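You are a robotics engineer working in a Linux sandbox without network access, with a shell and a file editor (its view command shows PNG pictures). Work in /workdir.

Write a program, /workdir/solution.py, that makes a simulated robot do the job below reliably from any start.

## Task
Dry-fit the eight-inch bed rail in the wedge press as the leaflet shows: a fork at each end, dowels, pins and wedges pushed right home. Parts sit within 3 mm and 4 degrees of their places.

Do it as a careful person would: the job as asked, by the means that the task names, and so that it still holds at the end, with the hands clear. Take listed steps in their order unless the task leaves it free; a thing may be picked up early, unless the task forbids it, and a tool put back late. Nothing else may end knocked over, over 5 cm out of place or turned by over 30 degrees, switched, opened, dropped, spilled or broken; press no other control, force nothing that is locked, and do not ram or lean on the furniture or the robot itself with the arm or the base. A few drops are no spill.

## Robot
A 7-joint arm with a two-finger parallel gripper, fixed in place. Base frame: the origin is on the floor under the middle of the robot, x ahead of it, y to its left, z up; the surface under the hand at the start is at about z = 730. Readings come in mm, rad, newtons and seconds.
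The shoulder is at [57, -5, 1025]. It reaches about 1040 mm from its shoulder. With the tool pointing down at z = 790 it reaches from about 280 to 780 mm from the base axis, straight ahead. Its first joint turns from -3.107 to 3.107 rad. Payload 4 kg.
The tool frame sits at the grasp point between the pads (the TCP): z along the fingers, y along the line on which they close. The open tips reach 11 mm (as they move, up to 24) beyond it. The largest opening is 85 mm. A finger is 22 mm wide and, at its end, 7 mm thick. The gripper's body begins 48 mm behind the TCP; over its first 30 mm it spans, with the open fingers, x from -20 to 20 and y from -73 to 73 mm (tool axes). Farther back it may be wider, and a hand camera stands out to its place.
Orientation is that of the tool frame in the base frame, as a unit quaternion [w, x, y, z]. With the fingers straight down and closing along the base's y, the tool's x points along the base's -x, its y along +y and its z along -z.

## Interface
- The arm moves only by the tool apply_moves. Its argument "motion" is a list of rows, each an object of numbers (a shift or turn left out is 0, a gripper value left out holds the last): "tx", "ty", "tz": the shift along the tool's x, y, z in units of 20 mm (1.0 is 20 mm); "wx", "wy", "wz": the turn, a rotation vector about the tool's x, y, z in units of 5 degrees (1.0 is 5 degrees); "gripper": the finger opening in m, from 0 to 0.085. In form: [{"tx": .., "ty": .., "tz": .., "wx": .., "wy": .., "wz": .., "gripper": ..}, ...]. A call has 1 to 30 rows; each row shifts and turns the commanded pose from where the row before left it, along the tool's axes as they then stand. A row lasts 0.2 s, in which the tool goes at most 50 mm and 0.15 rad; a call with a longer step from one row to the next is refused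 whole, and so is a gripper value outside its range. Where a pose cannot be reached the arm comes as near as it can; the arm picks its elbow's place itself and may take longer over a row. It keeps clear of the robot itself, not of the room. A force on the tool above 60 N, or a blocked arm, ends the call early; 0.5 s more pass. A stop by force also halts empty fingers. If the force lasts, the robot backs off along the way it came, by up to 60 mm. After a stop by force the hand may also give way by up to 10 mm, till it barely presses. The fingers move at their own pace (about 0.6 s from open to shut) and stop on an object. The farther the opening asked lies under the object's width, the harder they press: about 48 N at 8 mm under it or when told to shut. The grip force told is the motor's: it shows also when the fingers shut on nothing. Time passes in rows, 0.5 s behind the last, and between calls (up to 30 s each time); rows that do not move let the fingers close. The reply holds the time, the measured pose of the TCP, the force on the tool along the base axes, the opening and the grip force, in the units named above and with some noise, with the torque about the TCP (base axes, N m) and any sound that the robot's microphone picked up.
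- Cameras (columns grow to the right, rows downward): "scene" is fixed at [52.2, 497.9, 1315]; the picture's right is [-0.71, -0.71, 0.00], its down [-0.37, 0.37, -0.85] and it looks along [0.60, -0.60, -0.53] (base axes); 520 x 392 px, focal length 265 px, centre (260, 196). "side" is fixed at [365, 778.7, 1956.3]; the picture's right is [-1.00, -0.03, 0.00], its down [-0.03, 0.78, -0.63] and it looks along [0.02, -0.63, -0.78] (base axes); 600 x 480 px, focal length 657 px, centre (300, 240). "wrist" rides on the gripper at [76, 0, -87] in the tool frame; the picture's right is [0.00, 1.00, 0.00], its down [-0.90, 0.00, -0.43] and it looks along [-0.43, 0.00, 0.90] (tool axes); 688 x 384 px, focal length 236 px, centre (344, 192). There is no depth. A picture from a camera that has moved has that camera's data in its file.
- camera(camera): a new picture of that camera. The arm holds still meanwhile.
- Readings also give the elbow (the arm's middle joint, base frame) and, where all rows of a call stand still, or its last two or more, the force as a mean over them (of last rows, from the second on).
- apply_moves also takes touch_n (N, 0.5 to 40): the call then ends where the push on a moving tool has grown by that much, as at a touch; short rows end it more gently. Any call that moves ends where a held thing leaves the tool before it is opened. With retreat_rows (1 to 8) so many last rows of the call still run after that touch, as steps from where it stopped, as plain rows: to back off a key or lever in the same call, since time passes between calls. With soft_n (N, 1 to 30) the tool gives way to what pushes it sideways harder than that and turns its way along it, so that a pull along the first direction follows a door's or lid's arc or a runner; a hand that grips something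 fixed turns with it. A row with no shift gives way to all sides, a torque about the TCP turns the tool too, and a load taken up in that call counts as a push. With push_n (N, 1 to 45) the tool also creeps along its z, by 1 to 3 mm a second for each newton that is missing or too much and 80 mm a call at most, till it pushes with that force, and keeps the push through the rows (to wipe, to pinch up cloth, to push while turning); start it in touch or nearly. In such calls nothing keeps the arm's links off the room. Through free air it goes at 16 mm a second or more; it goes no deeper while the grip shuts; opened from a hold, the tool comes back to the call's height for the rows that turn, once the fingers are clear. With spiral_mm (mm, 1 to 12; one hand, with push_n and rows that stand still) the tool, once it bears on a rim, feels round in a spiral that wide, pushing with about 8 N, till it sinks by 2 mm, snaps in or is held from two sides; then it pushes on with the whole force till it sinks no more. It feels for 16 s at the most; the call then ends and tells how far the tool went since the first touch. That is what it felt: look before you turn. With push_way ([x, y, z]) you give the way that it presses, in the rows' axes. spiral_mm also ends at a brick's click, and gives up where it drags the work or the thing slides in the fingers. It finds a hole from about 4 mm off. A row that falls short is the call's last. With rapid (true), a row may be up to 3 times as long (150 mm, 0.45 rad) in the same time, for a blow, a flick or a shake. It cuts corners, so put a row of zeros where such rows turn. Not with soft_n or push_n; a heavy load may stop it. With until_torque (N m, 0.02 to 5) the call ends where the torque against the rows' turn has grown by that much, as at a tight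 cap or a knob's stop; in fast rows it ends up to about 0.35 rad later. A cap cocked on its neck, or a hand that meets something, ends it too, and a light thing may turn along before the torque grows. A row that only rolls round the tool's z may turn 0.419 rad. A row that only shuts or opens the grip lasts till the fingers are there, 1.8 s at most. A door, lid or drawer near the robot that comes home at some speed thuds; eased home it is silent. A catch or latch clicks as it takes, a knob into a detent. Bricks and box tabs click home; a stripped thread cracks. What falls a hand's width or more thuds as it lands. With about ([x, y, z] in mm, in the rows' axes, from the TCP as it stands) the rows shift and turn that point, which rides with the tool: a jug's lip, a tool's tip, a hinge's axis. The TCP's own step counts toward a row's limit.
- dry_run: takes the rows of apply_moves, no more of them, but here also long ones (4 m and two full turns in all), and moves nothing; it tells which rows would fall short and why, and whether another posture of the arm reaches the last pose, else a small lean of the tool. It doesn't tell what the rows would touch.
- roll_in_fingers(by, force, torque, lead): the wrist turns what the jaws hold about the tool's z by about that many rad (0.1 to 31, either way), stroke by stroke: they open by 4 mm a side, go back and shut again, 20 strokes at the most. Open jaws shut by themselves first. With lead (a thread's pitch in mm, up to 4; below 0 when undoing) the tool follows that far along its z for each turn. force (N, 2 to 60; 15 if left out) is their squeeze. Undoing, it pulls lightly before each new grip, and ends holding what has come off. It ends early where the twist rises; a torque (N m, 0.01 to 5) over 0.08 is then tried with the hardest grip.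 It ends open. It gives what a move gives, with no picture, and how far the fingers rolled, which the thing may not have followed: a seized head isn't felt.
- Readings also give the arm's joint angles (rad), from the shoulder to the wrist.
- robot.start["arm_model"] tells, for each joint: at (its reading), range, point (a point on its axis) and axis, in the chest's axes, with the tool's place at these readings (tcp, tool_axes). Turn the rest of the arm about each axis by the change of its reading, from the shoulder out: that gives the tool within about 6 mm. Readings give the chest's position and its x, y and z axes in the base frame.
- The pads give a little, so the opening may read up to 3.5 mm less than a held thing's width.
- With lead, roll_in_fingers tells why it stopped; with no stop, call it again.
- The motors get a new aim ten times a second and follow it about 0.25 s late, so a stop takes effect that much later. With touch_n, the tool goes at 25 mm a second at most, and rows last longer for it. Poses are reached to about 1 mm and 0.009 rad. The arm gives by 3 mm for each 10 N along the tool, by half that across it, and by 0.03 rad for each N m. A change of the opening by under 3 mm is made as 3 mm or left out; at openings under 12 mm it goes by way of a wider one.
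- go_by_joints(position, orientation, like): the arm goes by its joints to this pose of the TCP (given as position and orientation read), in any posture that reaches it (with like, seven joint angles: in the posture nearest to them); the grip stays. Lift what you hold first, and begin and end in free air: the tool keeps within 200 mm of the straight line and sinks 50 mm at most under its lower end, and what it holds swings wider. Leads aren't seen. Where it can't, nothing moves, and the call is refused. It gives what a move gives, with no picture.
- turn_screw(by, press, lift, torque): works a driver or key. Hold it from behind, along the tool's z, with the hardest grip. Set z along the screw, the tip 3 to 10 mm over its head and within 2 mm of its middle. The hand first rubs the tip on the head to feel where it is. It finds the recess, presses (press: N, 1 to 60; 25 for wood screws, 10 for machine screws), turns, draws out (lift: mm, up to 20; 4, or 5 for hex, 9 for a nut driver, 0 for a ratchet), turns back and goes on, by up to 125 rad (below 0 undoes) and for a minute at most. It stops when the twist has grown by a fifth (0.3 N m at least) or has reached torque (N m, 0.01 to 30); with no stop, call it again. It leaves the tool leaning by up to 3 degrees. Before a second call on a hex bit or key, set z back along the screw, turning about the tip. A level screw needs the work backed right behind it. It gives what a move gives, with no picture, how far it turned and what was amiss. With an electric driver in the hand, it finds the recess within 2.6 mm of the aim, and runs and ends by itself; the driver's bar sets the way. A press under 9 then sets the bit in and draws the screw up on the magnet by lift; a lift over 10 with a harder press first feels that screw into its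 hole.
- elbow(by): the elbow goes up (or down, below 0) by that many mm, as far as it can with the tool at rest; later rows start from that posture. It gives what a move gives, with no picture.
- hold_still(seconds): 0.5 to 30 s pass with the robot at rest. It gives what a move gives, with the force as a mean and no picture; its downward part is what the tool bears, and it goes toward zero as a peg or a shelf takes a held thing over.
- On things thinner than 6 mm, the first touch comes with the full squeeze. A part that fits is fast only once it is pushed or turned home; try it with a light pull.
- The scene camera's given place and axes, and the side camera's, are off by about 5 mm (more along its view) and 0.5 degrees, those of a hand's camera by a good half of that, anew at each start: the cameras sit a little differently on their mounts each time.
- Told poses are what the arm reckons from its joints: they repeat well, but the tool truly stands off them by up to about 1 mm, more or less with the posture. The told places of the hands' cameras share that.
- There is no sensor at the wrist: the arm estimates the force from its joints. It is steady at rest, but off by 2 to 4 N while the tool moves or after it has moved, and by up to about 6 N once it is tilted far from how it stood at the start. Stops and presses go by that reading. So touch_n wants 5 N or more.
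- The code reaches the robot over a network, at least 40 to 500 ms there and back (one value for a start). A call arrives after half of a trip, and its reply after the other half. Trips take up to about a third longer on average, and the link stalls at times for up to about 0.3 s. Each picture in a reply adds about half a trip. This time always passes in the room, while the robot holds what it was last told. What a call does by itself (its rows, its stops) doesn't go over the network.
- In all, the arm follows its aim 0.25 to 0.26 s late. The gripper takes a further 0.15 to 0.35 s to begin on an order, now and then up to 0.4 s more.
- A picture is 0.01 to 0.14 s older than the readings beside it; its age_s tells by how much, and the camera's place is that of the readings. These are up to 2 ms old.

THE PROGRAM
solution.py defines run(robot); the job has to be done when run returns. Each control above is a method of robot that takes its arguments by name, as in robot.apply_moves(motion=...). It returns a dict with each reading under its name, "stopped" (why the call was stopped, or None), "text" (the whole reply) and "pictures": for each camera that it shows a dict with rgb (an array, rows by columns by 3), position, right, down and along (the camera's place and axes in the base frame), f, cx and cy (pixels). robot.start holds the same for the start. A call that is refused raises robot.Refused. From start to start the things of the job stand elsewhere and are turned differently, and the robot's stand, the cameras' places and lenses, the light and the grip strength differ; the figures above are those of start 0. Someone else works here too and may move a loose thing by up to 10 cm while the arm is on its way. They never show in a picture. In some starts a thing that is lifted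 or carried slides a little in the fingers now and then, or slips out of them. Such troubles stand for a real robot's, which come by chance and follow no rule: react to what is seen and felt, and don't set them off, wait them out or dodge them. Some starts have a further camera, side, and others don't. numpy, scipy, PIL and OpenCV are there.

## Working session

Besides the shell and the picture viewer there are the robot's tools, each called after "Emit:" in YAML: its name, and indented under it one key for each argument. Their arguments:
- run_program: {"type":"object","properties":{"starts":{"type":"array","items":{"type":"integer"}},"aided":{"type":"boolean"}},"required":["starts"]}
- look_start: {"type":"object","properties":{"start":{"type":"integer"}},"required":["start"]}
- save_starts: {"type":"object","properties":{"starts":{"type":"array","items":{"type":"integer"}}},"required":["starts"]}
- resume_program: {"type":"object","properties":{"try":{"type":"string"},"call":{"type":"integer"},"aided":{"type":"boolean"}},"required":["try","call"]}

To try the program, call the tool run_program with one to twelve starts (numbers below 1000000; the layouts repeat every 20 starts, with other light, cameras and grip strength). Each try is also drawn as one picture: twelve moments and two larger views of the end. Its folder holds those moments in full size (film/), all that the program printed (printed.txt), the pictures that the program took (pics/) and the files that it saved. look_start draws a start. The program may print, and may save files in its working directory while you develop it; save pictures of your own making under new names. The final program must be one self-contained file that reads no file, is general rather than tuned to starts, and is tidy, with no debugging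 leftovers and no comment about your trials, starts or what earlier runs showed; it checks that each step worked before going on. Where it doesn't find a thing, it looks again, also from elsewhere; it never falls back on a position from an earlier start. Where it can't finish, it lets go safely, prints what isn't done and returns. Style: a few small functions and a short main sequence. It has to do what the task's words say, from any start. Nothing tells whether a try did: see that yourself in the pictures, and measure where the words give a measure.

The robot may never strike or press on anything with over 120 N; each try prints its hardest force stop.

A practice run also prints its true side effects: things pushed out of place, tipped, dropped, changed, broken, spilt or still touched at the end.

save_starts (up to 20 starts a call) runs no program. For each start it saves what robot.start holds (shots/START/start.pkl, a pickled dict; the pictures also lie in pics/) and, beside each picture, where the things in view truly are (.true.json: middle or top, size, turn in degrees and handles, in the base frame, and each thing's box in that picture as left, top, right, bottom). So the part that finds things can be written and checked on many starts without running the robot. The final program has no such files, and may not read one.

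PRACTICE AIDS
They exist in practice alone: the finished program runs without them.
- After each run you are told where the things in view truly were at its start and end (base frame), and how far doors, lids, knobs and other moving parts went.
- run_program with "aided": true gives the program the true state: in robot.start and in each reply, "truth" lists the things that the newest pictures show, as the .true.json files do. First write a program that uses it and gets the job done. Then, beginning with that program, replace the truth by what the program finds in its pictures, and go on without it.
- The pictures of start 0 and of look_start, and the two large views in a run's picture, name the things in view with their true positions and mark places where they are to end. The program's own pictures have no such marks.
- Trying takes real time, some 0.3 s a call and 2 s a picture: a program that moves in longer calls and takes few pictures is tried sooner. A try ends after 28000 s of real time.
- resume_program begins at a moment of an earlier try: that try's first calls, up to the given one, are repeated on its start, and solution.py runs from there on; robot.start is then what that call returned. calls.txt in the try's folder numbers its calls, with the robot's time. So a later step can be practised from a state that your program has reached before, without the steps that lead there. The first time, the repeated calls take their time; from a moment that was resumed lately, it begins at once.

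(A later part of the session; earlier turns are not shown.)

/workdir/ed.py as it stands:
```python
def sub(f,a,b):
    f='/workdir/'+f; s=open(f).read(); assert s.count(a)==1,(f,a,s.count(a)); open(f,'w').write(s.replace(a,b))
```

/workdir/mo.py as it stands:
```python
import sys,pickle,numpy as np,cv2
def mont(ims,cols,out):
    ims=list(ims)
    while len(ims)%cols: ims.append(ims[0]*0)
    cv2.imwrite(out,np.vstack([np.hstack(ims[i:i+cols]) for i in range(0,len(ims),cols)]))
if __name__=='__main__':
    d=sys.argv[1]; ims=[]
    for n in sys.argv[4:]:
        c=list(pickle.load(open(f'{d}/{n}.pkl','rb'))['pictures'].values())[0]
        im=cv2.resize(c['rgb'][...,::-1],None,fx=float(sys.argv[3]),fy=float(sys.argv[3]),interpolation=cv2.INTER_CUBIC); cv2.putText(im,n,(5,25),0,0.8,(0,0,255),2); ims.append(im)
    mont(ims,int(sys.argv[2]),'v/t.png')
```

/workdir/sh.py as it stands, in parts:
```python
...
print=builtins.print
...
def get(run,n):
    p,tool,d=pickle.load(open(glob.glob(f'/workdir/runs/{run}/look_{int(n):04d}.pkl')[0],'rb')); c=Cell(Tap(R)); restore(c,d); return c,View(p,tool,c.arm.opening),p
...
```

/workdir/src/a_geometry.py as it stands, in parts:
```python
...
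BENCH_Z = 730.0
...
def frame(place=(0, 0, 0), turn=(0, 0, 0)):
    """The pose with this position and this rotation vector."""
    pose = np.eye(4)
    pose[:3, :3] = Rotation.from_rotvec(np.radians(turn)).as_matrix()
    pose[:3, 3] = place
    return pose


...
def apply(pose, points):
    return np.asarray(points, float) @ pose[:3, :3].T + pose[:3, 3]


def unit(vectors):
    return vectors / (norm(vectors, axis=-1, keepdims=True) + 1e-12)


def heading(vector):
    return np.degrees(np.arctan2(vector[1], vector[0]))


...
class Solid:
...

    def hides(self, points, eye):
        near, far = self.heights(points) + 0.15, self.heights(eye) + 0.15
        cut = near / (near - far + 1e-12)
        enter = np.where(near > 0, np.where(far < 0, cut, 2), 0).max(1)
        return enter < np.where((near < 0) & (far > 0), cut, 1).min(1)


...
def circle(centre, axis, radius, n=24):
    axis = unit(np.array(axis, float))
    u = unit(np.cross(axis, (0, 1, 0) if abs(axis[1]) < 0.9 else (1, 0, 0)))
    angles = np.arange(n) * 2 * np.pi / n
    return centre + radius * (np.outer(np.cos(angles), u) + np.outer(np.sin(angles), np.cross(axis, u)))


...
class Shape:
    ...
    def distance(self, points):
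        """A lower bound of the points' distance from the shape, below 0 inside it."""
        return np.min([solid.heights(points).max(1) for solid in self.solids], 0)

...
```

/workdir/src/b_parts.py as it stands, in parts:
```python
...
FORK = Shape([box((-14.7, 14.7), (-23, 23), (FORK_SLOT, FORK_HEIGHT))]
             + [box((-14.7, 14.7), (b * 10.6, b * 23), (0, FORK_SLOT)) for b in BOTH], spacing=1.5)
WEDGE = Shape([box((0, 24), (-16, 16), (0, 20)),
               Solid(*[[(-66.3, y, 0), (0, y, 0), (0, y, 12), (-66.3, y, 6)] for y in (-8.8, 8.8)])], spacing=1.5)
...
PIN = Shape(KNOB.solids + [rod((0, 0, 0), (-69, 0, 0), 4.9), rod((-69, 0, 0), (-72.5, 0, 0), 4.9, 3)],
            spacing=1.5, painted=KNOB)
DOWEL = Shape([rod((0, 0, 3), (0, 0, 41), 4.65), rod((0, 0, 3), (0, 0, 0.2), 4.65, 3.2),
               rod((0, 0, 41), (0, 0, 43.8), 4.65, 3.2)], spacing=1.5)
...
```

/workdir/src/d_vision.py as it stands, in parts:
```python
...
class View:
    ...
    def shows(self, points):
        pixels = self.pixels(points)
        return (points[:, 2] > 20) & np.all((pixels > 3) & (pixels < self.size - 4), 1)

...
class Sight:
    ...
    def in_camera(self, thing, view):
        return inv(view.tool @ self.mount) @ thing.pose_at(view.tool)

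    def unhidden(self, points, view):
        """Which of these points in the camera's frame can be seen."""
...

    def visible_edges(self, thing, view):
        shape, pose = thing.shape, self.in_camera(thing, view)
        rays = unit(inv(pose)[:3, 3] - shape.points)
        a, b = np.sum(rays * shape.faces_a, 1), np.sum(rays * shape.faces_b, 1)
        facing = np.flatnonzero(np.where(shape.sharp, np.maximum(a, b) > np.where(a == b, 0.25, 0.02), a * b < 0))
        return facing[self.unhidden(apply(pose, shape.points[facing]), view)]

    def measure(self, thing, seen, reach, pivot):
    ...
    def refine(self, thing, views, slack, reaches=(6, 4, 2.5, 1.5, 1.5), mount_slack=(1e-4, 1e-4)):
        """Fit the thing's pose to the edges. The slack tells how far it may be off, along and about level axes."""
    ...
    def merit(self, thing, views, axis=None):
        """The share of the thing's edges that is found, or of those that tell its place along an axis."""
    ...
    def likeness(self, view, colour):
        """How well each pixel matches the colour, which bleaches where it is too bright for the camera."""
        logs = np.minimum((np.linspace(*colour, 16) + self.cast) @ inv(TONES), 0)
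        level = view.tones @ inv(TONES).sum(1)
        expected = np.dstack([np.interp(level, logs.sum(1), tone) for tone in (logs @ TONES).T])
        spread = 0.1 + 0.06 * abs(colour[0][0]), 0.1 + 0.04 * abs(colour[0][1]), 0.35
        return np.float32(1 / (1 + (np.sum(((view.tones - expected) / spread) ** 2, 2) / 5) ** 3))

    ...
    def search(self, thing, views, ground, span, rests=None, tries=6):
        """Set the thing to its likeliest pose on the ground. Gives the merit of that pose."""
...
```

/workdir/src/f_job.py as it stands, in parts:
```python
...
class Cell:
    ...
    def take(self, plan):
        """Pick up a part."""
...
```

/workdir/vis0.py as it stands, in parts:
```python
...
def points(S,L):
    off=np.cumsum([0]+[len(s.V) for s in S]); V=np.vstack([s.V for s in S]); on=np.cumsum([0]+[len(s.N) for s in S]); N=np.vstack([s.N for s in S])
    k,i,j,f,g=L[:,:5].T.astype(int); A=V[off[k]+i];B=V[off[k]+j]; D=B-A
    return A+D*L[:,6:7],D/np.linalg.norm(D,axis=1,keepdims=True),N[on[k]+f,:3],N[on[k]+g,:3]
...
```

```bash
cd /workdir; grep -h "scatter\|still\|side" runs/028_start120/log.txt; for r in runs/028*; do echo $r; grep -h "DROP\|LANDED\|TROUBLE" $r/log.txt; done
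```

```text
scatter [-0.93 -0.15 -0.59  0.07  0.13 -0.05]
scatter [-1.21 -0.15 -0.62  0.07  0.13 -0.05]
scatter [-0.42 -0.85 -0.96  0.07  0.13 -0.05]
scatter [-0.17  0.04 -0.49  0.07  0.13 -0.05]
scatter [-0.31  0.04 -0.69  0.07  0.13 -0.05]
scatter [-0.57 -0.16 -0.81  0.07  0.13 -0.05]
scatter [-0.83 -0.06 -0.93  0.07  0.13 -0.05]
scatter [-0.37 -0.77 -0.53  0.07  0.13 -0.05]
scatter [-0.33 -0.27 -0.85  0.07  0.13 -0.05]
scatter [-0.05 -0.17 -0.31  0.07  0.13 -0.05]
scatter [-0.42  0.04 -0.61  0.07  0.13 -0.05]
scatter [-0.28 -0.66 -0.41  0.07  0.13 -0.05]
scatter [-0.92  0.45 -0.34  0.07  0.13 -0.05]
scatter [-1.39 -0.55 -0.14  0.07  0.13 -0.05]
scatter [-0.82 -0.35 -0.06  0.07  0.13 -0.05]
scatter [-0.4  -0.45 -0.32  0.07  0.13 -0.05]
still [-0.51 -0.45 -0.24  0.07  0.13 -0.05]
still [-0.51 -0.45 -0.24  0.07  0.13 -0.05]
still [-0.51 -0.45 -0.24  0.07  0.13 -0.05]
still [-0.51 -0.45 -0.24  0.07  0.13 -0.05]
side [-1.31 -0.45 -0.24  0.07  0.13 -0.05]
side [-0.71 -0.35 -0.13  0.07  0.13 -0.05]
side [-0.71 -0.56 -0.09  0.07  0.13 -0.05]
side [-0.95  0.24 -0.91  0.07  0.13 -0.05]
  TEXT 154 joints allow a turn about the tool's z of: [3.84, -3.316] | the forearm leant on something, up to 63 N | hardest press of base, trunk or arm so far: 48 N | stops so far: 1 | stopped in row 27: the arm was blocked (forearm on something outside); the commanded pose is now the measured one [-1.31  0.3   0.38  1.37 -0.09  1.5  -0.05]
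TROUBLE the arm was stopped on its way: stopped in row 27: the arm was blocked (forearm on something outside); the commanded pose is now the measured one
runs/028_start120
DROP 88 dowel 0.92 [-107.36    0.16  275.24]
LANDED 90 96 dowel [-123.12   85.88    4.89] dist 87 90 [-2. 11.]
DROP 116 dowel 0.91 [107.8    1.35 277.07]
LANDED 118 125 dowel [109.     1.41 172.99] dist 1 0 [151. 195.]
DROP 145 dowel 0.69 [-159.35   33.24  331.69]
LANDED 147 153 dowel [-100.86  625.03 -679.8 ] dist 596 90 [-686. -673.]
TROUBLE the arm was stopped on its way: stopped in row 27: the arm was blocked (forearm on something outside); the commanded pose is now the measured one
DROP 168 dowel 0.16 [-326.    124.72  133.63]
LANDED 170 176 dowel [-325.17  123.63   25.85] dist 1 0 [ 4. 48.]
DROP 196 dowel 0.75 [-59.7    4.72 331.62]
LANDED 198 206 dowel [-61.     4.18 173.  ] dist 1 0 [151. 195.]
DROP 225 dowel 0.57 [-206.28   24.66  331.23]
LANDED 227 233 dowel [-269.97  -22.32    5.04] dist 79 90 [-2. 11.]
DROP 254 fork 0.53 [-204.18  -13.75  316.77]
LANDED 256 262 fork [-353.89  -83.37   51.12] dist 165 146 [ -1. 102.]
DROP 281 fork 0.52 [-336.71   31.08  315.85]
LANDED 283 289 fork [-431.16  122.48   14.86] dist 132 90 [ 0. 30.]
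TROUBLE the pin is not where it was
TROUBLE the pin is not where it was
DROP 316 wedge 0.76 [152.64  -5.48 341.53]
LANDED 319 327 wedge [ 40.85 114.11   9.85] dist 143 0 [ 0. 20.]
LANDED 319 332 wedge [-143.1    77.87   22.9 ] dist 289 90 [ 0. 46.]
TROUBLE the wedge is not where it was
runs/028_start122
DROP 87 dowel 0.9 [-94.59  -0.56 304.01]
LANDED 89 95 dowel [ -84.96 -147.65    5.12] dist 148 90 [-1. 11.]
DROP 117 dowel 0.57 [-205.97   68.94  331.69]
LANDED 119 126 dowel [-230.71   36.13    5.28] dist 41 90 [-1. 11.]
DROP 147 dowel 0.97 [-59.65   0.58 191.72]
LANDED 150 156 dowel [-58.66   0.16 173.07] dist 1 0 [151. 195.]
DROP 176 dowel 0.61 [-123.04   18.72  331.75]
LANDED 178 185 dowel [-123.18   17.8    40.15] dist 1 0 [18. 62.]
DROP 204 dowel 0.85 [-10.74   0.94 330.98]
LANDED 206 212 dowel [-25.68 116.83   5.02] dist 117 90 [ 0. 10.]
DROP 231 dowel 0.82 [ 12.09   0.31 331.1 ]
LANDED 233 239 dowel [ 14.17   0.9  172.98] dist 2 0 [151. 195.]
DROP 260 fork 0.36 [-357.06   69.41  316.58]
LANDED 262 268 fork [-360.4   267.95 -714.57] dist 198 90 [-730. -700.]
TROUBLE there is no clear way for the arm
DROP 283 fork 0.68 [-205.41   12.32  316.44]
LANDED 285 293 fork [-276.57  -57.93   52.35] dist 100 129 [ -1. 104.]
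DROP 314 pin 0.91 [172.79 130.89 343.72]
LANDED 316 323 pin [186.48  78.74  18.76] dist 30 29 [-4. 42.]
LANDED 316 328 pin [-656.76  432.58 -720.22] dist 890 65 [-740. -702.]
TROUBLE the arm was stopped on its way: stopped in row 14: the arm was blocked; the commanded pose is now the measured one
TROUBLE the pin is not where it was
TROUBLE the wedge is not where it was
TROUBLE the wedge is not where it was
runs/028_start124
DROP 88 dowel 0.95 [-107.51    0.22  247.44]
LANDED 90 96 dowel [-107.39    0.33  173.02] dist 0 0 [151. 195.]
DROP 115 dowel 0.5 [-176.21   47.76  331.67]
LANDED 117 124 dowel [-110.2   106.42    5.04] dist 88 90 [-2. 11.]
TROUBLE the dowel is not where it was
DROP 146 dowel 0.74 [-28.01   2.63 330.6 ]
LANDED 148 155 dowel [ 106.72 -274.8     4.93] dist 309 90 [-2. 11.]
DROP 174 dowel 0.01 [-326.44  125.14   49.65]
LANDED 176 183 dowel [-325.86  125.6    26.08] dist 1 0 [ 4. 48.]
DROP 203 dowel 0.03 [-369.27  168.79   49.35]
LANDED 205 211 dowel [-368.97  168.75   26.09] dist 0 0 [ 4. 48.]
DROP 231 fork 0.9 [ 98.32   0.56 317.37]
LANDED 234 240 fork [100.49   0.25 112.98] dist 2 0 [ 61. 165.]
DROP 261 fork 0.19 [-422.78   27.59  125.28]
LANDED 264 271 fork [-422.77   27.35   52.08] dist 0 0 [  0. 104.]
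DROP 291 pin 0.11 [-278.5    46.09   97.31]
LANDED 293 300 pin [-253.71  168.     20.07] dist 149 116 [-10.  50.]
DROP 321 pin 0.77 [-196.01  117.97  342.95]
LANDED 323 329 pin [-259.37  170.83   20.07] dist 100 71 [-10.  49.]
LANDED 323 334 pin [-224.03  131.22    9.06] dist 47 14 [-8. 26.]
DROP 355 wedge 0.67 [172.78  57.82 342.62]
LANDED 357 363 wedge [152.83  69.54  23.99] dist 12 18 [ 0. 48.]
runs/028_start125
DROP 88 dowel 0.7 [-172.66   43.57  331.79]
LANDED 90 96 dowel [-178.92   98.52    4.89] dist 55 90 [-1. 10.]
DROP 115 dowel 0.08 [-279.91  124.88   48.3 ]
LANDED 117 124 dowel [-279.41  125.18   25.78] dist 0 0 [ 4. 48.]
DROP 143 dowel 0.1 [-324.68  169.42   77.47]
LANDED 145 151 dowel [-324.03  169.65   25.79] dist 1 0 [ 4. 48.]
DROP 170 dowel 0.65 [-99.39   7.7  330.84]
LANDED 172 180 dowel [-185.99   97.09    4.88] dist 124 90 [-1. 11.]
LANDED 172 185 dowel [-161.24  100.67    4.92] dist 111 90 [-1. 11.]
DROP 205 dowel 0.91 [-12.28   0.38 302.88]
LANDED 207 213 dowel [-11.44   1.62 172.98] dist 1 0 [151. 195.]
DROP 232 dowel 0.75 [-39.61  -0.63 330.9 ]
LANDED 234 240 dowel [-37.6   -0.54 172.94] dist 2 0 [151. 195.]
DROP 259 fork 0.04 [-408.93   69.97   42.97]
LANDED 261 267 fork [-409.46   69.76   51.47] dist 1 0 [  0. 104.]
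DROP 287 fork 0.49 [-371.94   17.12  315.44]
LANDED 289 295 fork [-371.19   16.08   51.44] dist 2 0 [  0. 104.]
DROP 314 pin 0.19 [-267.03   67.71  179.03]
LANDED 316 322 pin [-264.43   50.96   26.67] dist 8 23 [-2. 56.]
DROP 342 pin 0.81 [-173.5   131.03  343.2 ]
LANDED 344 350 pin [-115.97   76.68   16.95] dist 64 96 [-2. 37.]
TROUBLE the wedge is not where it was
TROUBLE the wedge is not where it was
```

```bash
cd /workdir; for r in runs/02[678]*; do f=$r/log.txt; [ -f $f ] || f=$r/printed.txt; awk -v r=$r '/^  shut/{k=0;e=0} /^   grip/{k++} /^  mouth/{e=1} /^   true held/{t=$0} /SLID/{if(!e) print r, "check",k,$0,t} /slipped|left the/{print r,"after",k,substr($0,1,150)}' $f; done | sed 's/  */ /g'
```

```text
runs/026_start100 check 1 SLID true held 35 wide board [ 0.65 -0.49 2.54] tilt 0
runs/026_start100 check 2 SLID true held 38 wide board [ 0.23 -0.65 3.79] tilt 0
runs/026_start100 check 2 SLID true held 61 dowel [ 0.38 0.48 -0.04] tilt 1
runs/026_start100 check 2 SLID true held 130 dowel [0.41 0.64 0.05] tilt 0
runs/026_start100 check 1 SLID true held 318 fork [ 1.23 -2.44 -0.71] tilt 0
runs/026_start100 check 1 SLID true held 361 batten [-2.3 -0.23 2.42] tilt 0
runs/026_start100 check 2 SLID true held 363 batten [-2.07 -0.66 2.96] tilt 0
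runs/026_start100 check 1 SLID true held 487 wedge [-0.49 0.8 1.56] tilt 0
runs/026_start101 check 1 SLID true held 36 wide board [-0.09 -0.34 2.99] tilt 0
runs/026_start101 check 1 SLID true held 298 narrow board [ 1.85 -1.15 3.03] tilt 0
runs/026_start101 check 1 SLID true held 348 fork [ 0.23 -1.21 -0.72] tilt 0
runs/026_start101 check 1 SLID true held 449 wedge [-2.02 1.09 -0.49] tilt 0
runs/026_start101 check 1 SLID true held 480 wedge [-5.48 -0.82 1.06] tilt 1
runs/026_start101 check 1 SLID true held 508 wedge [-2. 1.33 0.21] tilt 0
runs/026_start102 check 1 SLID true held 382 pin [-0.88 0.86 0.05] tilt 5
runs/026_start102 check 1 SLID true held 480 wedge [-1.63 1.05 0.76] tilt 0
runs/026_start102 check 2 SLID true held 483 wedge [ 1.03 -0.41 2.07] tilt 4
runs/026_start103 check 1 SLID true held 319 fork [0.81 0.01 0.31] tilt 0
runs/026_start103 check 1 SLID true held 342 fork [0.22 0.45 0.85] tilt 0
runs/026_start103 check 1 SLID true held 476 wedge [-0.43 1.46 0. ] tilt 0
runs/026_start105 check 2 SLID true held 37 wide board [-0.7 0.39 4.37] tilt 0
runs/026_start105 after 1 TEXT 61 joints allow a turn about the tool's z of: [4.363, -2.793] | heard: thud | stopped in row 26: the held thing left the tool; the commanded po
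runs/026_start105 after 1 TROUBLE 61 the arm was stopped on its way: stopped in row 26: the held thing left the tool; the commanded pose is now the measured one 0.0
runs/026_start105 check 1 SLID true held 335 fork [ 0.9 -0.6 -0.18] tilt 0
runs/026_start105 check 2 SLID true held 358 batten [0.76 0.69 3.22] tilt 0
runs/026_start105 check 1 SLID true held 436 wedge [-0.59 0.27 0. ] tilt 0
runs/026_start105 check 1 SLID true held 467 wedge [1.26 0.49 0.11] tilt 0
runs/026_start108 check 1 SLID true held 59 dowel [ 0.36 1.93 -0.65] tilt 1
runs/026_start108 check 2 SLID true held 62 dowel [-0.38 -0.88 -0.45] tilt 1
runs/026_start108 check 3 SLID true held 64 dowel [ 1.67 -0.83 -1.96] tilt 4
runs/026_start108 check 1 SLID true held 115 dowel [ 1.87 0.78 -1.04] tilt 0
runs/026_start108 check 2 SLID true held 118 dowel [ 1.65 0.28 -1.98] tilt 1
runs/026_start108 check 2 SLID true held 191 dowel [-0.77 -0.12 0.46] tilt 0
runs/026_start108 check 2 SLID true held 277 dowel [0.91 0.96 0.5 ] tilt 0
runs/026_start108 check 1 SLID true held 309 dowel [1.43 1.76 0.02] tilt 0
runs/026_start108 check 2 SLID true held 312 dowel [ 1.1 0.12 -0.77] tilt 1
runs/026_start108 check 3 SLID true held 314 dowel [ 1.18 0.66 -2.22] tilt 5
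runs/026_start108 check 1 SLID true held 374 fork [ 1.4 1.04 -0.89] tilt 0
runs/026_start108 check 1 SLID true held 396 fork [ 0.7 0.95 -0.22] tilt 0
runs/026_start109 check 1 SLID true held 293 narrow board [-0.42 0.88 1.37] tilt 0
runs/026_start109 check 1 SLID true held 339 fork [-0.05 0.34 -0.76] tilt 0
runs/026_start109 check 1 SLID true held 436 wedge [0.19 0.63 0.23] tilt 0
runs/026_start109 check 1 SLID true held 468 wedge [ 0.56 -0.46 -0.02] tilt 0
runs/026_start109 check 1 SLID true held 497 wedge [ 0.37 0.43 -0.24] tilt 0
runs/026_start111 check 1 SLID true held 324 fork [-0.15 -1.3 0.71] tilt 0
runs/026_start111 check 1 SLID true held 349 fork [ 0.28 -0.12 0.88] tilt 0
runs/026_start111 check 2 SLID true held 463 wedge [-0.33 0.24 0.33] tilt 0
runs/026_start111 check 1 SLID true held 491 wedge [ 0.56 0.61 -0.36] tilt 0
runs/026_start112 check 1 SLID true held 324 fork [ 0.37 0.29 -0.61] tilt 0
runs/026_start112 check 1 SLID true held 451 wedge [ 0.5 -0.33 0.7 ] tilt 0
runs/026_start115 check 1 SLID true held 182 dowel [-0.12 1.02 -0.7 ] tilt 0
runs/026_start115 check 1 SLID true held 349 fork [ 0.08 0.23 -0.26] tilt 0
runs/026_start115 check 1 SLID true held 453 wedge [-0.05 1.26 0.28] tilt 0
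runs/026_start115 check 1 SLID true held 512 wedge [ 0.7 0.52 -0.15] tilt 0
runs/026_start117 check 1 SLID true held 424 wedge [-0.2 -0.56 -0.07] tilt 0
runs/026_start117 check 2 SLID true held 490 wedge [ 0.03 -0.82 -0.84] tilt 0
runs/026_start118 check 1 SLID true held 379 pin [-0.87 0.39 -0.7 ] tilt 5
runs/026_start118 check 2 SLID true held 438 wedge [ 0.09 0.18 -0.54] tilt 0
runs/027_start100 check 2 SLID 281 narrow board 5.6 true held 281 narrow board [ 0.97 -0.8 3.85] tilt 0
runs/027_start100 check 1 SLID 304 fork 26.1 true held 304 fork [ 4.56 -1.76 19.6 ] tilt 1
runs/027_start100 check 2 SLID 349 batten 3.0 true held 349 batten [ 0.83 -0.73 2.13] tilt 0
runs/028_start122 after 1 TEXT 115 joints allow a turn about the tool's z of: [1.92, -5.411] | heard: thud | stopped in row 17: the held thing left the tool; the commanded po
```

```bash
cd /workdir; ls runs/028_start122/look_01[1-8]* | tr '\n' ' '; python sh.py 028_start122 1.3 2 0,0,688,384 121r 126r 152r 156r 180r 185r
```

```text
runs/028_start122/look_0111.pkl runs/028_start122/look_0114.pkl runs/028_start122/look_0122.pkl runs/028_start122/look_0124.pkl runs/028_start122/look_0126.pkl runs/028_start122/look_0129.pkl runs/028_start122/look_0131.pkl runs/028_start122/look_0135.pkl runs/028_start122/look_0137.pkl runs/028_start122/look_0140.pkl runs/028_start122/look_0143.pkl runs/028_start122/look_0152.pkl runs/028_start122/look_0154.pkl runs/028_start122/look_0156.pkl runs/028_start122/look_0160.pkl runs/028_start122/look_0162.pkl runs/028_start122/look_0165.pkl runs/028_start122/look_0167.pkl runs/028_start122/look_0170.pkl runs/028_start122/look_0173.pkl runs/028_start122/look_0181.pkl runs/028_start122/look_0183.pkl runs/028_start122/look_0185.pkl runs/028_start122/look_0188.pkl Traceback (most recent call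 last):
  File "/workdir/sh.py", line 19, in <module>
    im=draw(*get(sys.argv[1],n.rstrip('r')),float(sys.argv[2]),eval(sys.argv[4]),n[-1]!='r'); cv2.putText(im,n,(5,25),0,0.8,(0,0,255),2); ims.append(im)
             ~~~^^^^^^^^^^^^^^^^^^^^^^^^^^^
  File "/workdir/sh.py", line 9, in get
    p,tool,d=pickle.load(open(glob.glob(f'/workdir/runs/{run}/look_{int(n):04d}.pkl')[0],'rb')); c=Cell(Tap(R)); restore(c,d); return c,View(p,tool,c.arm.opening),p
                              ~~~~~~~~~~~~~~~~~~~~~~~~~~~~~~~~~~~~~~~~~~~~~~~~~~~~~~~^^^
IndexError: list index out of range
```

```bash
cd /workdir; python sh.py 028_start122 1.15 2 0,0,688,384 122r 129r 152r 160r 183r 188r
```

```text
(no output)
```

View /workdir/v/t.png

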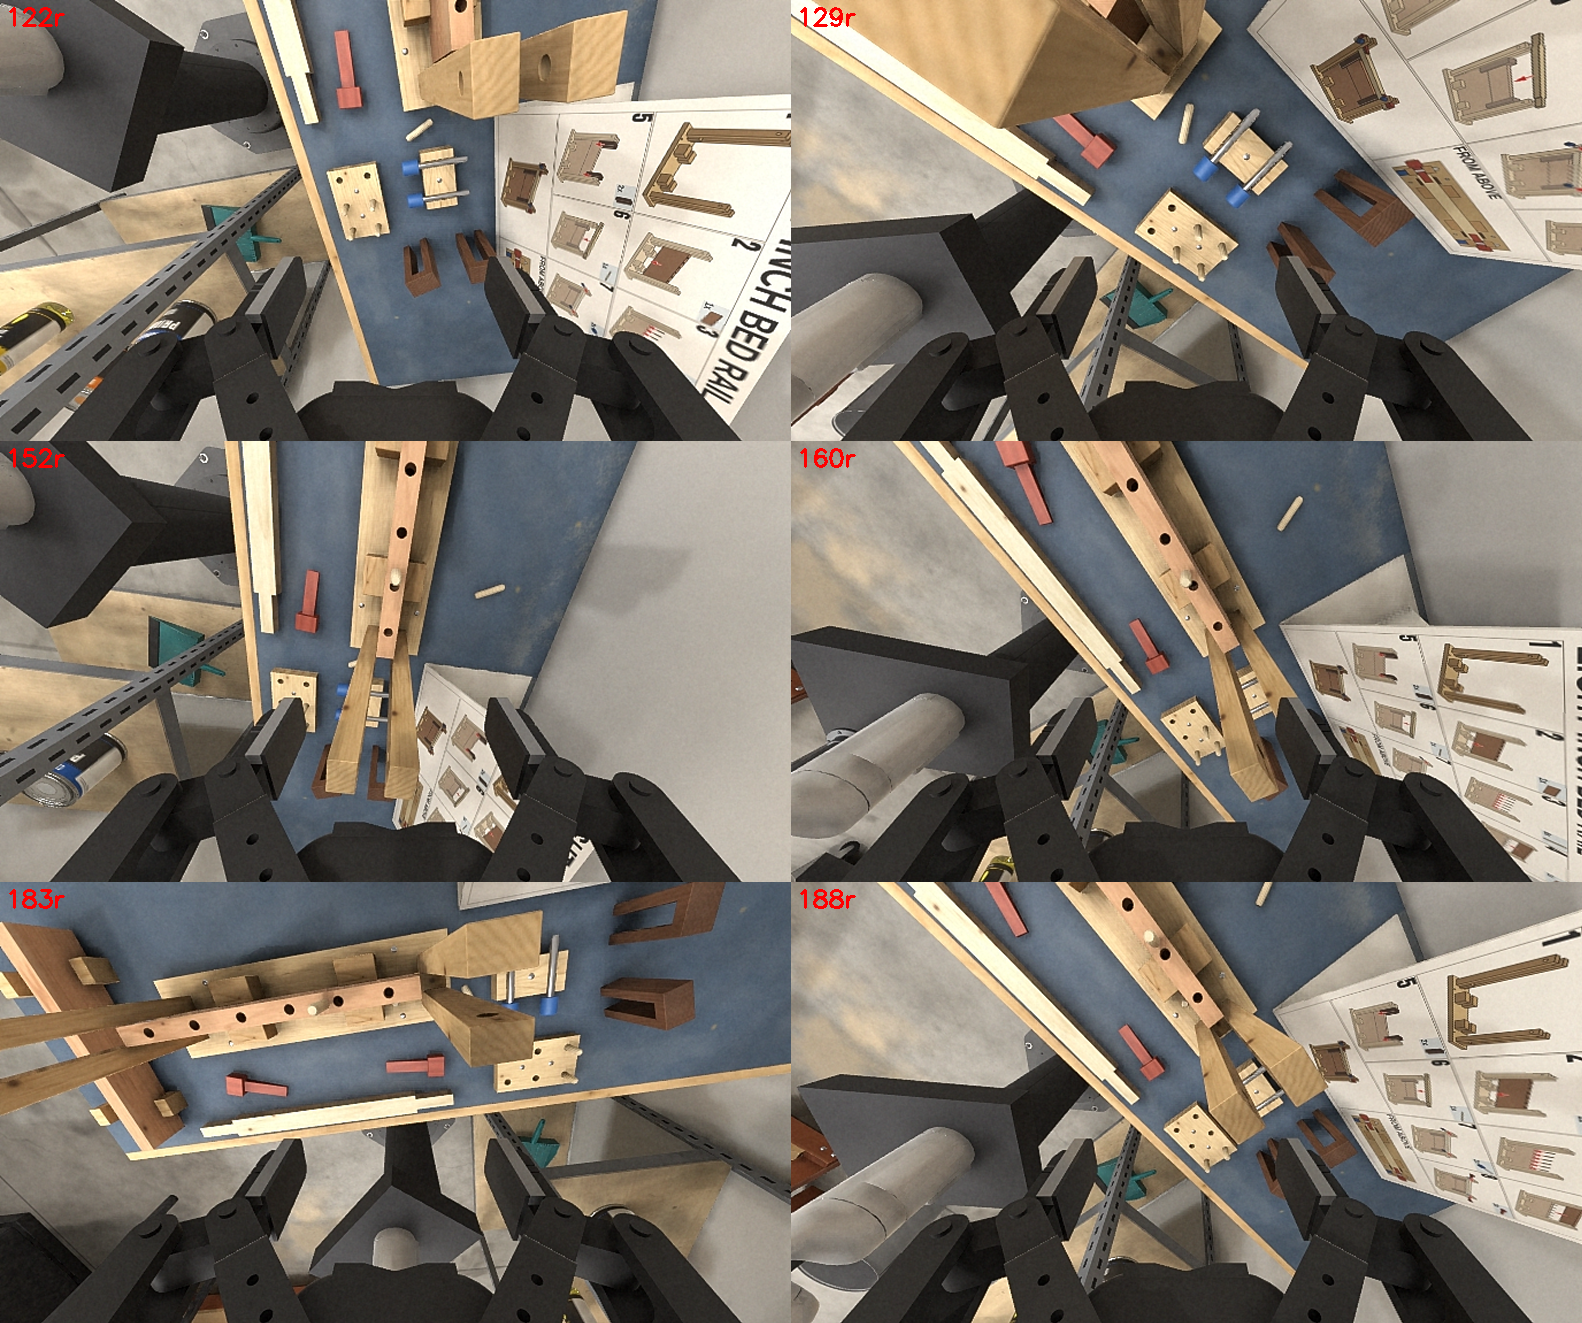

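```bash
cd /workdir; cat > e2.py <<'E'
from ed import sub
sub('src/d_vision.py','''    def visible_edges(self, thing, view):
        shape, pose = thing.shape, self.in_camera(thing, view)
        rays = unit(inv(pose)[:3, 3] - shape.points)
        a, b = np.sum(rays * shape.faces_a, 1), np.sum(rays * shape.faces_b, 1)
        facing = np.flatnonzero(np.where(shape.sharp, np.maximum(a, b) > np.where(a == b, 0.25, 0.02), a * b < 0))
        return facing[self.unhidden(apply(pose, shape.points[facing]), view)]
''','''    def visible_edges(self, thing, view):
        pose = self.in_camera(thing, view)
        facing = thing.shape.facing(inv(pose)[:3, 3])
        return facing[self.unhidden(apply(pose, thing.shape.points[facing]), view)]
''')
sub('src/a_geometry.py','''    def hides(self, points, eye):
        """Which of the points lie behind''','''    def facing(self, eye):
        """The numbers of the edge points that are turned to this eye."""
        rays = unit(eye - self.points)
        a, b = np.sum(rays * self.faces_a, 1), np.sum(rays * self.faces_b, 1)
        return np.flatnonzero(np.where(self.sharp, np.maximum(a, b) > np.where(a == b, 0.25, 0.02), a * b < 0))

    def hides(self, points, eye):
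        """Which of the points lie behind''')
E
python e2.py
cat > scan.py <<'E'
def clues(self, thing, view):
    """Maps of what no known thing explains: edges in each of eight directions, and the thing's colour."""
    known = np.zeros(view.light.shape[:2], np.uint8)
    colour = self.likeness(view, thing.colour)
    for other in (t for t in self.things if t.pose is not None):
        pose = self.in_camera(other, view)
        for pixel in view.pixels(apply(pose, other.shape.points[self.visible_edges(other, view)])):
            cv2.circle(known, pixel.round().astype(int), 1, 1, 2)
        if other.name == thing.name:
            for solid in other.shape.painted.solids:
                cv2.fillConvexPoly(colour, cv2.convexHull(view.pixels(apply(pose, solid.corners)).astype(np.int32)), 0)
    dx, dy = [cv2.Sobel(255 * view.light ** (1 / 2.2), -1, *order, scale=1 / 8) for order in ((1, 0), (0, 1))]
    slopes = np.array([norm(dx * np.sin(angle) - dy * np.cos(angle), axis=2) for angle in np.arange(8) * np.pi / 8])
    edges = np.clip((slopes - 2 * np.roll(slopes, 4, 0) - 2) / 8, 0, 1) * (1 - known)
    return np.array([cv2.blur(cv2.dilate(np.float32(layer), np.ones((3, 3))), (3, 3)) for layer in edges] + [colour])

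def stencil(self, thing, view):
    """Where the thing's edges and colour should show in the maps of clues, from the pixel of its core."""
    shape, pose = thing.shape, self.in_camera(thing, view)
    facing = shape.facing(inv(pose)[:3, 3])
    ends = [view.pixels(apply(pose, shape.points[facing] + k * shape.tangents[facing])) for k in (0, 0.1)]
    lengths = np.cumsum(norm(ends[1] - ends[0], axis=1) * shape.lengths[facing])
    chosen = np.searchsorted(lengths, (np.arange(32) + 0.5) / 32 * lengths[-1])
    layers = np.r_[np.round(heading((ends[1] - ends[0])[chosen].T) / 22.5) % 8, np.full(len(shape.flesh), 8)]
    pixels = np.vstack([ends[0][chosen], view.pixels(apply(pose, shape.flesh))]) - view.pixels(apply(pose, shape.core))
    return ((layers * view.size[1] + pixels[:, 1].round()) * view.size[0] + pixels[:, 0].round()).astype(int)

def tumbled(self, thing, views, places):
    shape, maps = thing.shape, [clues(self, thing, view) for view in views]
    seen = [apply(inv(view.tool @ self.mount), places) for view in views]
    shown = np.array([view.shows(p) for view, p in zip(views, seen)])
    at = np.array([view.pixels(p).round() @ (1, view.size[0]) for view, p in zip(views, seen)]).astype(int) * shown
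    tint = np.array([layers[8].flat[i] for layers, i in zip(maps, at)]) * shown
    keep = np.flatnonzero(tint.sum(0) > 1.2)
    shown = np.array([self.unhidden(p[keep], view) for view, p in zip(views, seen)])
    good = (tint[:, keep] * shown).sum(0) / (shown.sum(0) + 0.5) > 0.55
    keep, shown = keep[good], shown[:, good]
    near = np.min([places[keep, 2] - BENCH_Z] + [t.shape.distance(apply(inv(t.pose), places[keep])) for t in self.things if t.pose is not None], 0)
    good = (near > 2) & (near < norm(shape.corners - shape.core, axis=1).max())
    keep, shown = keep[good], shown[:, good]
    tiles = np.unique(np.round(places[keep] / 60), axis=0, return_inverse=True)[1].ravel()
    turns = Rotation.from_quat(np.random.default_rng(0).normal(size=(NT[thing.name], 4))).as_rotvec(degrees=True)
    found = []; INFO.append((len(keep), len(set(tiles))))
    for tile in set(tiles):
        some, visible = keep[tiles == tile], shown[:, tiles == tile]
        for turn in turns:
            rest = frame(turn=turn) @ frame(-shape.core)
            thing.pose, score = frame(places[some].mean(0)) @ rest, 0
            for view, layers, i, weight in zip(views, maps, at, visible):
                if weight.any():
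                    hits = layers.take(i[some, None] + stencil(self, thing, view), mode="clip")
                    score = score + weight * hits[:, :32].mean(1) * hits[:, 32:].mean(1)
            score = score / (visible.sum(0) + 0.5)
            found.append((score.max(), frame(places[some[score.argmax()]]) @ rest))
    thing.pose = None
    return found
NT=dict(dowel=120,pin=800,wedge=2000,fork=1500); INFO=[]
for s in (DOWEL,PIN,WEDGE,FORK):
    s.core=s.solids[0].corners.mean(0)
    g=np.random.default_rng(0).uniform(s.corners.min(0),s.corners.max(0),(900,3)); s.flesh=g[s.painted.distance(g)<-1][:20]
E
cat > o27.py <<'E'
import re,time
from sh import *
exec(open('scan.py').read())
def cases(kinds=None):
    for run in sorted(glob.glob('runs/028*')):
        looks=sorted(int(f[-8:-4]) for f in glob.glob(run+'/look_*.pkl')); seen=set(); last=None
        for l in open(run+'/log.txt'):
            if l.startswith('DROP'): last=np.array(re.search(r'\[(.*)\]',l).group(1).split(),float)
            m=re.match(r'LANDED (\d+) (\d+) (\w+) \[(.*?)\]',l)
            if m and m.group(1) not in seen and (not kinds or m.group(3) in kinds):
                seen.add(m.group(1)); a,b=int(m.group(1)),int(m.group(2)); w=np.array(m.group(4).split(),float)
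                if w[2]>0: yield run[5:],m.group(3),[n for n in looks if a<n<=b],[n for n in looks if n>b][:2],last,w
if __name__=='__main__':
  for run,kind,wide,close,last,w in cases(sys.argv[1:]):
    L=[get(run,n) for n in wide]; c=L[-1][0]; vs=[l[1] for l in L]; si=c.sight
    part=[p for p in c.parts if p.name==kind and p.pose is None][-1]; t0=time.time()
    place=apply(c.press.pose,np.r_[last[:2],0]); true=apply(c.press.pose,w)
    places=np.mgrid[-170:171:4,-170:171:4,4.5:200:4].reshape(3,-1).T+place
    f=tumbled(si,part,vs,places); t1=time.time(); f.sort(key=lambda x:-x[0]); out=[]; tried=[]
    for sc,pose in f:
        cs=apply(pose,part.shape.corners)
        if len(out)<12 and all(norm(cs[:,None]-o,axis=2).min(1).max()>6+part.shape.radius/8 for o in tried):
            tried.append(cs); part.pose=pose; si.refine(part,vs,(5,5,5,10,10,10),(5,4,3,2.5,1.5,1.5)); out.append((si.merit(part,vs),sc,norm(part.centre-true),len(out)))
    out.sort(reverse=True)
    print(run[-3:],wide[0],kind,w.round(),len(vs),INFO[-1],f'{t1-t0:.0f}s',' | '.join(f'{m:.2f} {s:.2f} d{d:.0f} #{i}' for m,s,d,i in out[:4]),flush=True)
E
(timeout 560 python o27.py dowel > a.txt 2>&1 &) ; timeout 560 python o27.py fork pin wedge > b.txt 2>&1; cat a.txt b.txt
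```

```text
120 92 dowel [-123.   86.    5.] 3 (20447, 66) 9s 0.74 0.61 d2 #0 | 0.73 0.60 d345 #1 | 0.70 0.56 d343 #8 | 0.69 0.57 d3 #7
120 121 dowel [109.   1. 173.] 3 (18693, 57) 8s 0.68 0.50 d206 #3 | 0.64 0.49 d195 #7 | 0.54 0.52 d177 #1 | 0.53 0.53 d155 #0
120 172 dowel [-325.  124.   26.] 3 (12564, 49) 7s 0.79 0.64 d15 #3 | 0.77 0.71 d11 #0 | 0.76 0.59 d17 #4 | 0.71 0.65 d8 #1
120 201 dowel [-61.   4. 173.] 3 (20682, 61) 9s 0.75 0.53 d165 #8 | 0.71 0.60 d196 #2 | 0.71 0.61 d198 #1 | 0.69 0.55 d196 #5
120 229 dowel [-270.  -22.    5.] 3 (18893, 64) 8s 0.70 0.56 d164 #10 | 0.63 0.58 d119 #4 | 0.60 0.58 d112 #7 | 0.59 0.56 d79 #11
122 91 dowel [ -85. -148.    5.] 3 (25790, 73) 10s 0.89 0.69 d2 #0 | 0.88 0.59 d1 #9 | 0.88 0.60 d4 #8 | 0.87 0.67 d1 #2
122 122 dowel [-231.   36.    5.] 3 (19208, 65) 8s 0.87 0.64 d2 #4 | 0.83 0.66 d1 #1 | 0.83 0.68 d1 #0 | 0.81 0.65 d3 #2
122 152 dowel [-59.   0. 173.] 3 (27099, 74) 10s 0.91 0.67 d227 #0 | 0.87 0.66 d227 #1 | 0.87 0.61 d225 #3 | 0.76 0.61 d217 #4
122 181 dowel [-123.   18.   40.] 3 (26415, 81) 10s 0.87 0.68 d175 #1 | 0.79 0.67 d173 #3 | 0.76 0.67 d174 #2 | 0.70 0.66 d168 #4
122 208 dowel [-26. 117.   5.] 3 (27470, 77) 10s 0.95 0.71 d270 #1 | 0.92 0.74 d2 #0 | 0.91 0.68 d271 #5 | 0.87 0.66 d2 #8
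122 235 dowel [ 14.   1. 173.] 3 (28680, 77) 10s 0.94 0.70 d209 #1 | 0.94 0.74 d210 #0 | 0.94 0.70 d244 #2 | 0.92 0.67 d210 #6
124 92 dowel [-107.    0.  173.] 3 (23688, 65) 9s 0.71 0.56 d171 #0 | 0.66 0.54 d169 #1 | 0.60 0.51 d173 #2 | 0.48 0.46 d196 #6
124 120 dowel [-110.  106.    5.] 3 (21765, 74) 10s 0.99 0.76 d3 #2 | 0.99 0.73 d3 #3 | 0.93 0.78 d3 #0 | 0.90 0.77 d3 #1
124 151 dowel [ 107. -275.    5.] 3 (26366, 70) 11s 1.00 0.76 d439 #0 | 0.92 0.69 d438 #3 | 0.89 0.70 d438 #1 | 0.89 0.64 d438 #4
124 178 dowel [-326.  126.   26.] 3 (10302, 42) 6s 0.69 0.63 d4 #2 | 0.51 0.60 d209 #7 | 0.50 0.63 d212 #4 | 0.49 0.63 d222 #3
124 207 dowel [-369.  169.   26.] 3 (8313, 40) 5s 0.69 0.56 d9 #4 | 0.60 0.64 d59 #1 | 0.56 0.53 d63 #8 | 0.54 0.51 d59 #10
125 92 dowel [-179.   99.    5.] 3 (25143, 59) 9s 0.74 0.60 d125 #6 | 0.69 0.60 d125 #3 | 0.54 0.59 d122 #8 | 0.48 0.60 d122 #2
125 120 dowel [-279.  125.   26.] 3 (13986, 58) 8s 0.75 0.63 d150 #1 | 0.70 0.64 d12 #0 | 0.61 0.63 d141 #2 | 0.60 0.61 d131 #11
125 147 dowel [-324.  170.   26.] 3 (9715, 54) 7s 0.74 0.61 d12 #11 | 0.72 0.66 d58 #2 | 0.71 0.63 d7 #5 | 0.70 0.63 d6 #7
125 175 dowel [-186.   97.    5.] 3 (24197, 72) 11s 0.92 0.63 d4 #4 | 0.85 0.73 d1 #0 | 0.79 0.59 d5 #11 | 0.78 0.65 d7 #2
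125 209 dowel [-11.   2. 173.] 3 (28221, 74) 11s 0.66 0.55 d223 #7 | 0.65 0.59 d158 #1 | 0.63 0.59 d234 #2 | 0.61 0.57 d163 #4
125 236 dowel [-38.  -1. 173.] 3 (26687, 63) 10s 0.87 0.59 d242 #7 | 0.78 0.65 d231 #1 | 0.76 0.65 d238 #0 | 0.75 0.58 d223 #9
120 258 fork [-354.  -83.   51.] 3 (7838, 38) 53s 0.63 0.36 d62 #9 | 0.60 0.39 d55 #5 | 0.59 0.47 d63 #0 | 0.58 0.40 d51 #3
120 285 fork [-431.  122.   15.] 3 (10916, 40) 62s 0.82 0.58 d9 #2 | 0.81 0.45 d6 #11 | 0.80 0.69 d7 #0 | 0.78 0.62 d9 #1
120 322 wedge [ 41. 114.  10.] 3 (1764, 11) 19s 1.04 0.55 d1 #4 | 1.04 0.51 d1 #5 | 1.03 0.60 d2 #1 | 0.96 0.50 d1 #7
122 288 fork [-277.  -58.   52.] 3 (8649, 42) 65s 0.92 0.50 d3 #2 | 0.91 0.52 d4 #1 | 0.91 0.46 d2 #7 | 0.78 0.49 d4 #4
122 318 pin [186.  79.  19.] 3 (502, 6) 6s 0.68 0.62 d4 #2 | 0.65 0.57 d4 #7 | 0.60 0.69 d6 #0 | 0.57 0.54 d14 #11
124 236 fork [100.   0. 113.] 3 (3635, 38) 47s 0.71 0.22 d2 #3 | 0.51 0.19 d28 #11 | 0.50 0.20 d8 #8 | 0.47 0.21 d100 #4
124 267 fork [-423.   27.   52.] 3 (4724, 30) 45s 0.61 0.32 d174 #3 | 0.54 0.29 d156 #7 | 0.52 0.28 d162 #10 | 0.51 0.27 d151 #11
124 295 pin [-254.  168.   20.] 3 (432, 6) 5s 0.87 0.42 d42 #10 | 0.84 0.44 d48 #3 | 0.79 0.42 d47 #8 | 0.76 0.49 d3 #0
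124 325 pin [-259.  171.   20.] 3 (844, 8) 7s 0.61 0.66 d56 #1 | 0.52 0.65 d56 #2 | 0.52 0.64 d56 #3 | 0.49 0.61 d61 #5
124 359 wedge [153.  70.  24.] 3 (2796, 10) 18s 1.02 0.52 d8 #11 | 1.02 0.53 d5 #7 | 0.97 0.56 d3 #3 | 0.96 0.61 d4 #1
125 263 fork [-409.   70.   51.] 3 (5178, 24) 31s 0.73 0.39 d192 #7 | 0.64 0.40 d187 #6 | 0.64 0.42 d204 #4 | 0.64 0.42 d184 #2
125 291 fork [-371.   16.   51.] 3 (9224, 39) 64s 0.72 0.40 d133 #3 | 0.70 0.42 d131 #1 | 0.68 0.38 d127 #6 | 0.66 0.40 d135 #2
125 318 pin [-264.   51.   27.] 3 (438, 3) 4s 0.81 0.65 d8 #0 | 0.79 0.59 d4 #2 | 0.68 0.54 d12 #9 | 0.66 0.54 d15 #10
125 346 pin [-116.   77.   17.] 3 (953, 7) 8s 0.87 0.63 d2 #1 | 0.83 0.60 d3 #7 | 0.82 0.61 d153 #6 | 0.80 0.61 d4 #4
```

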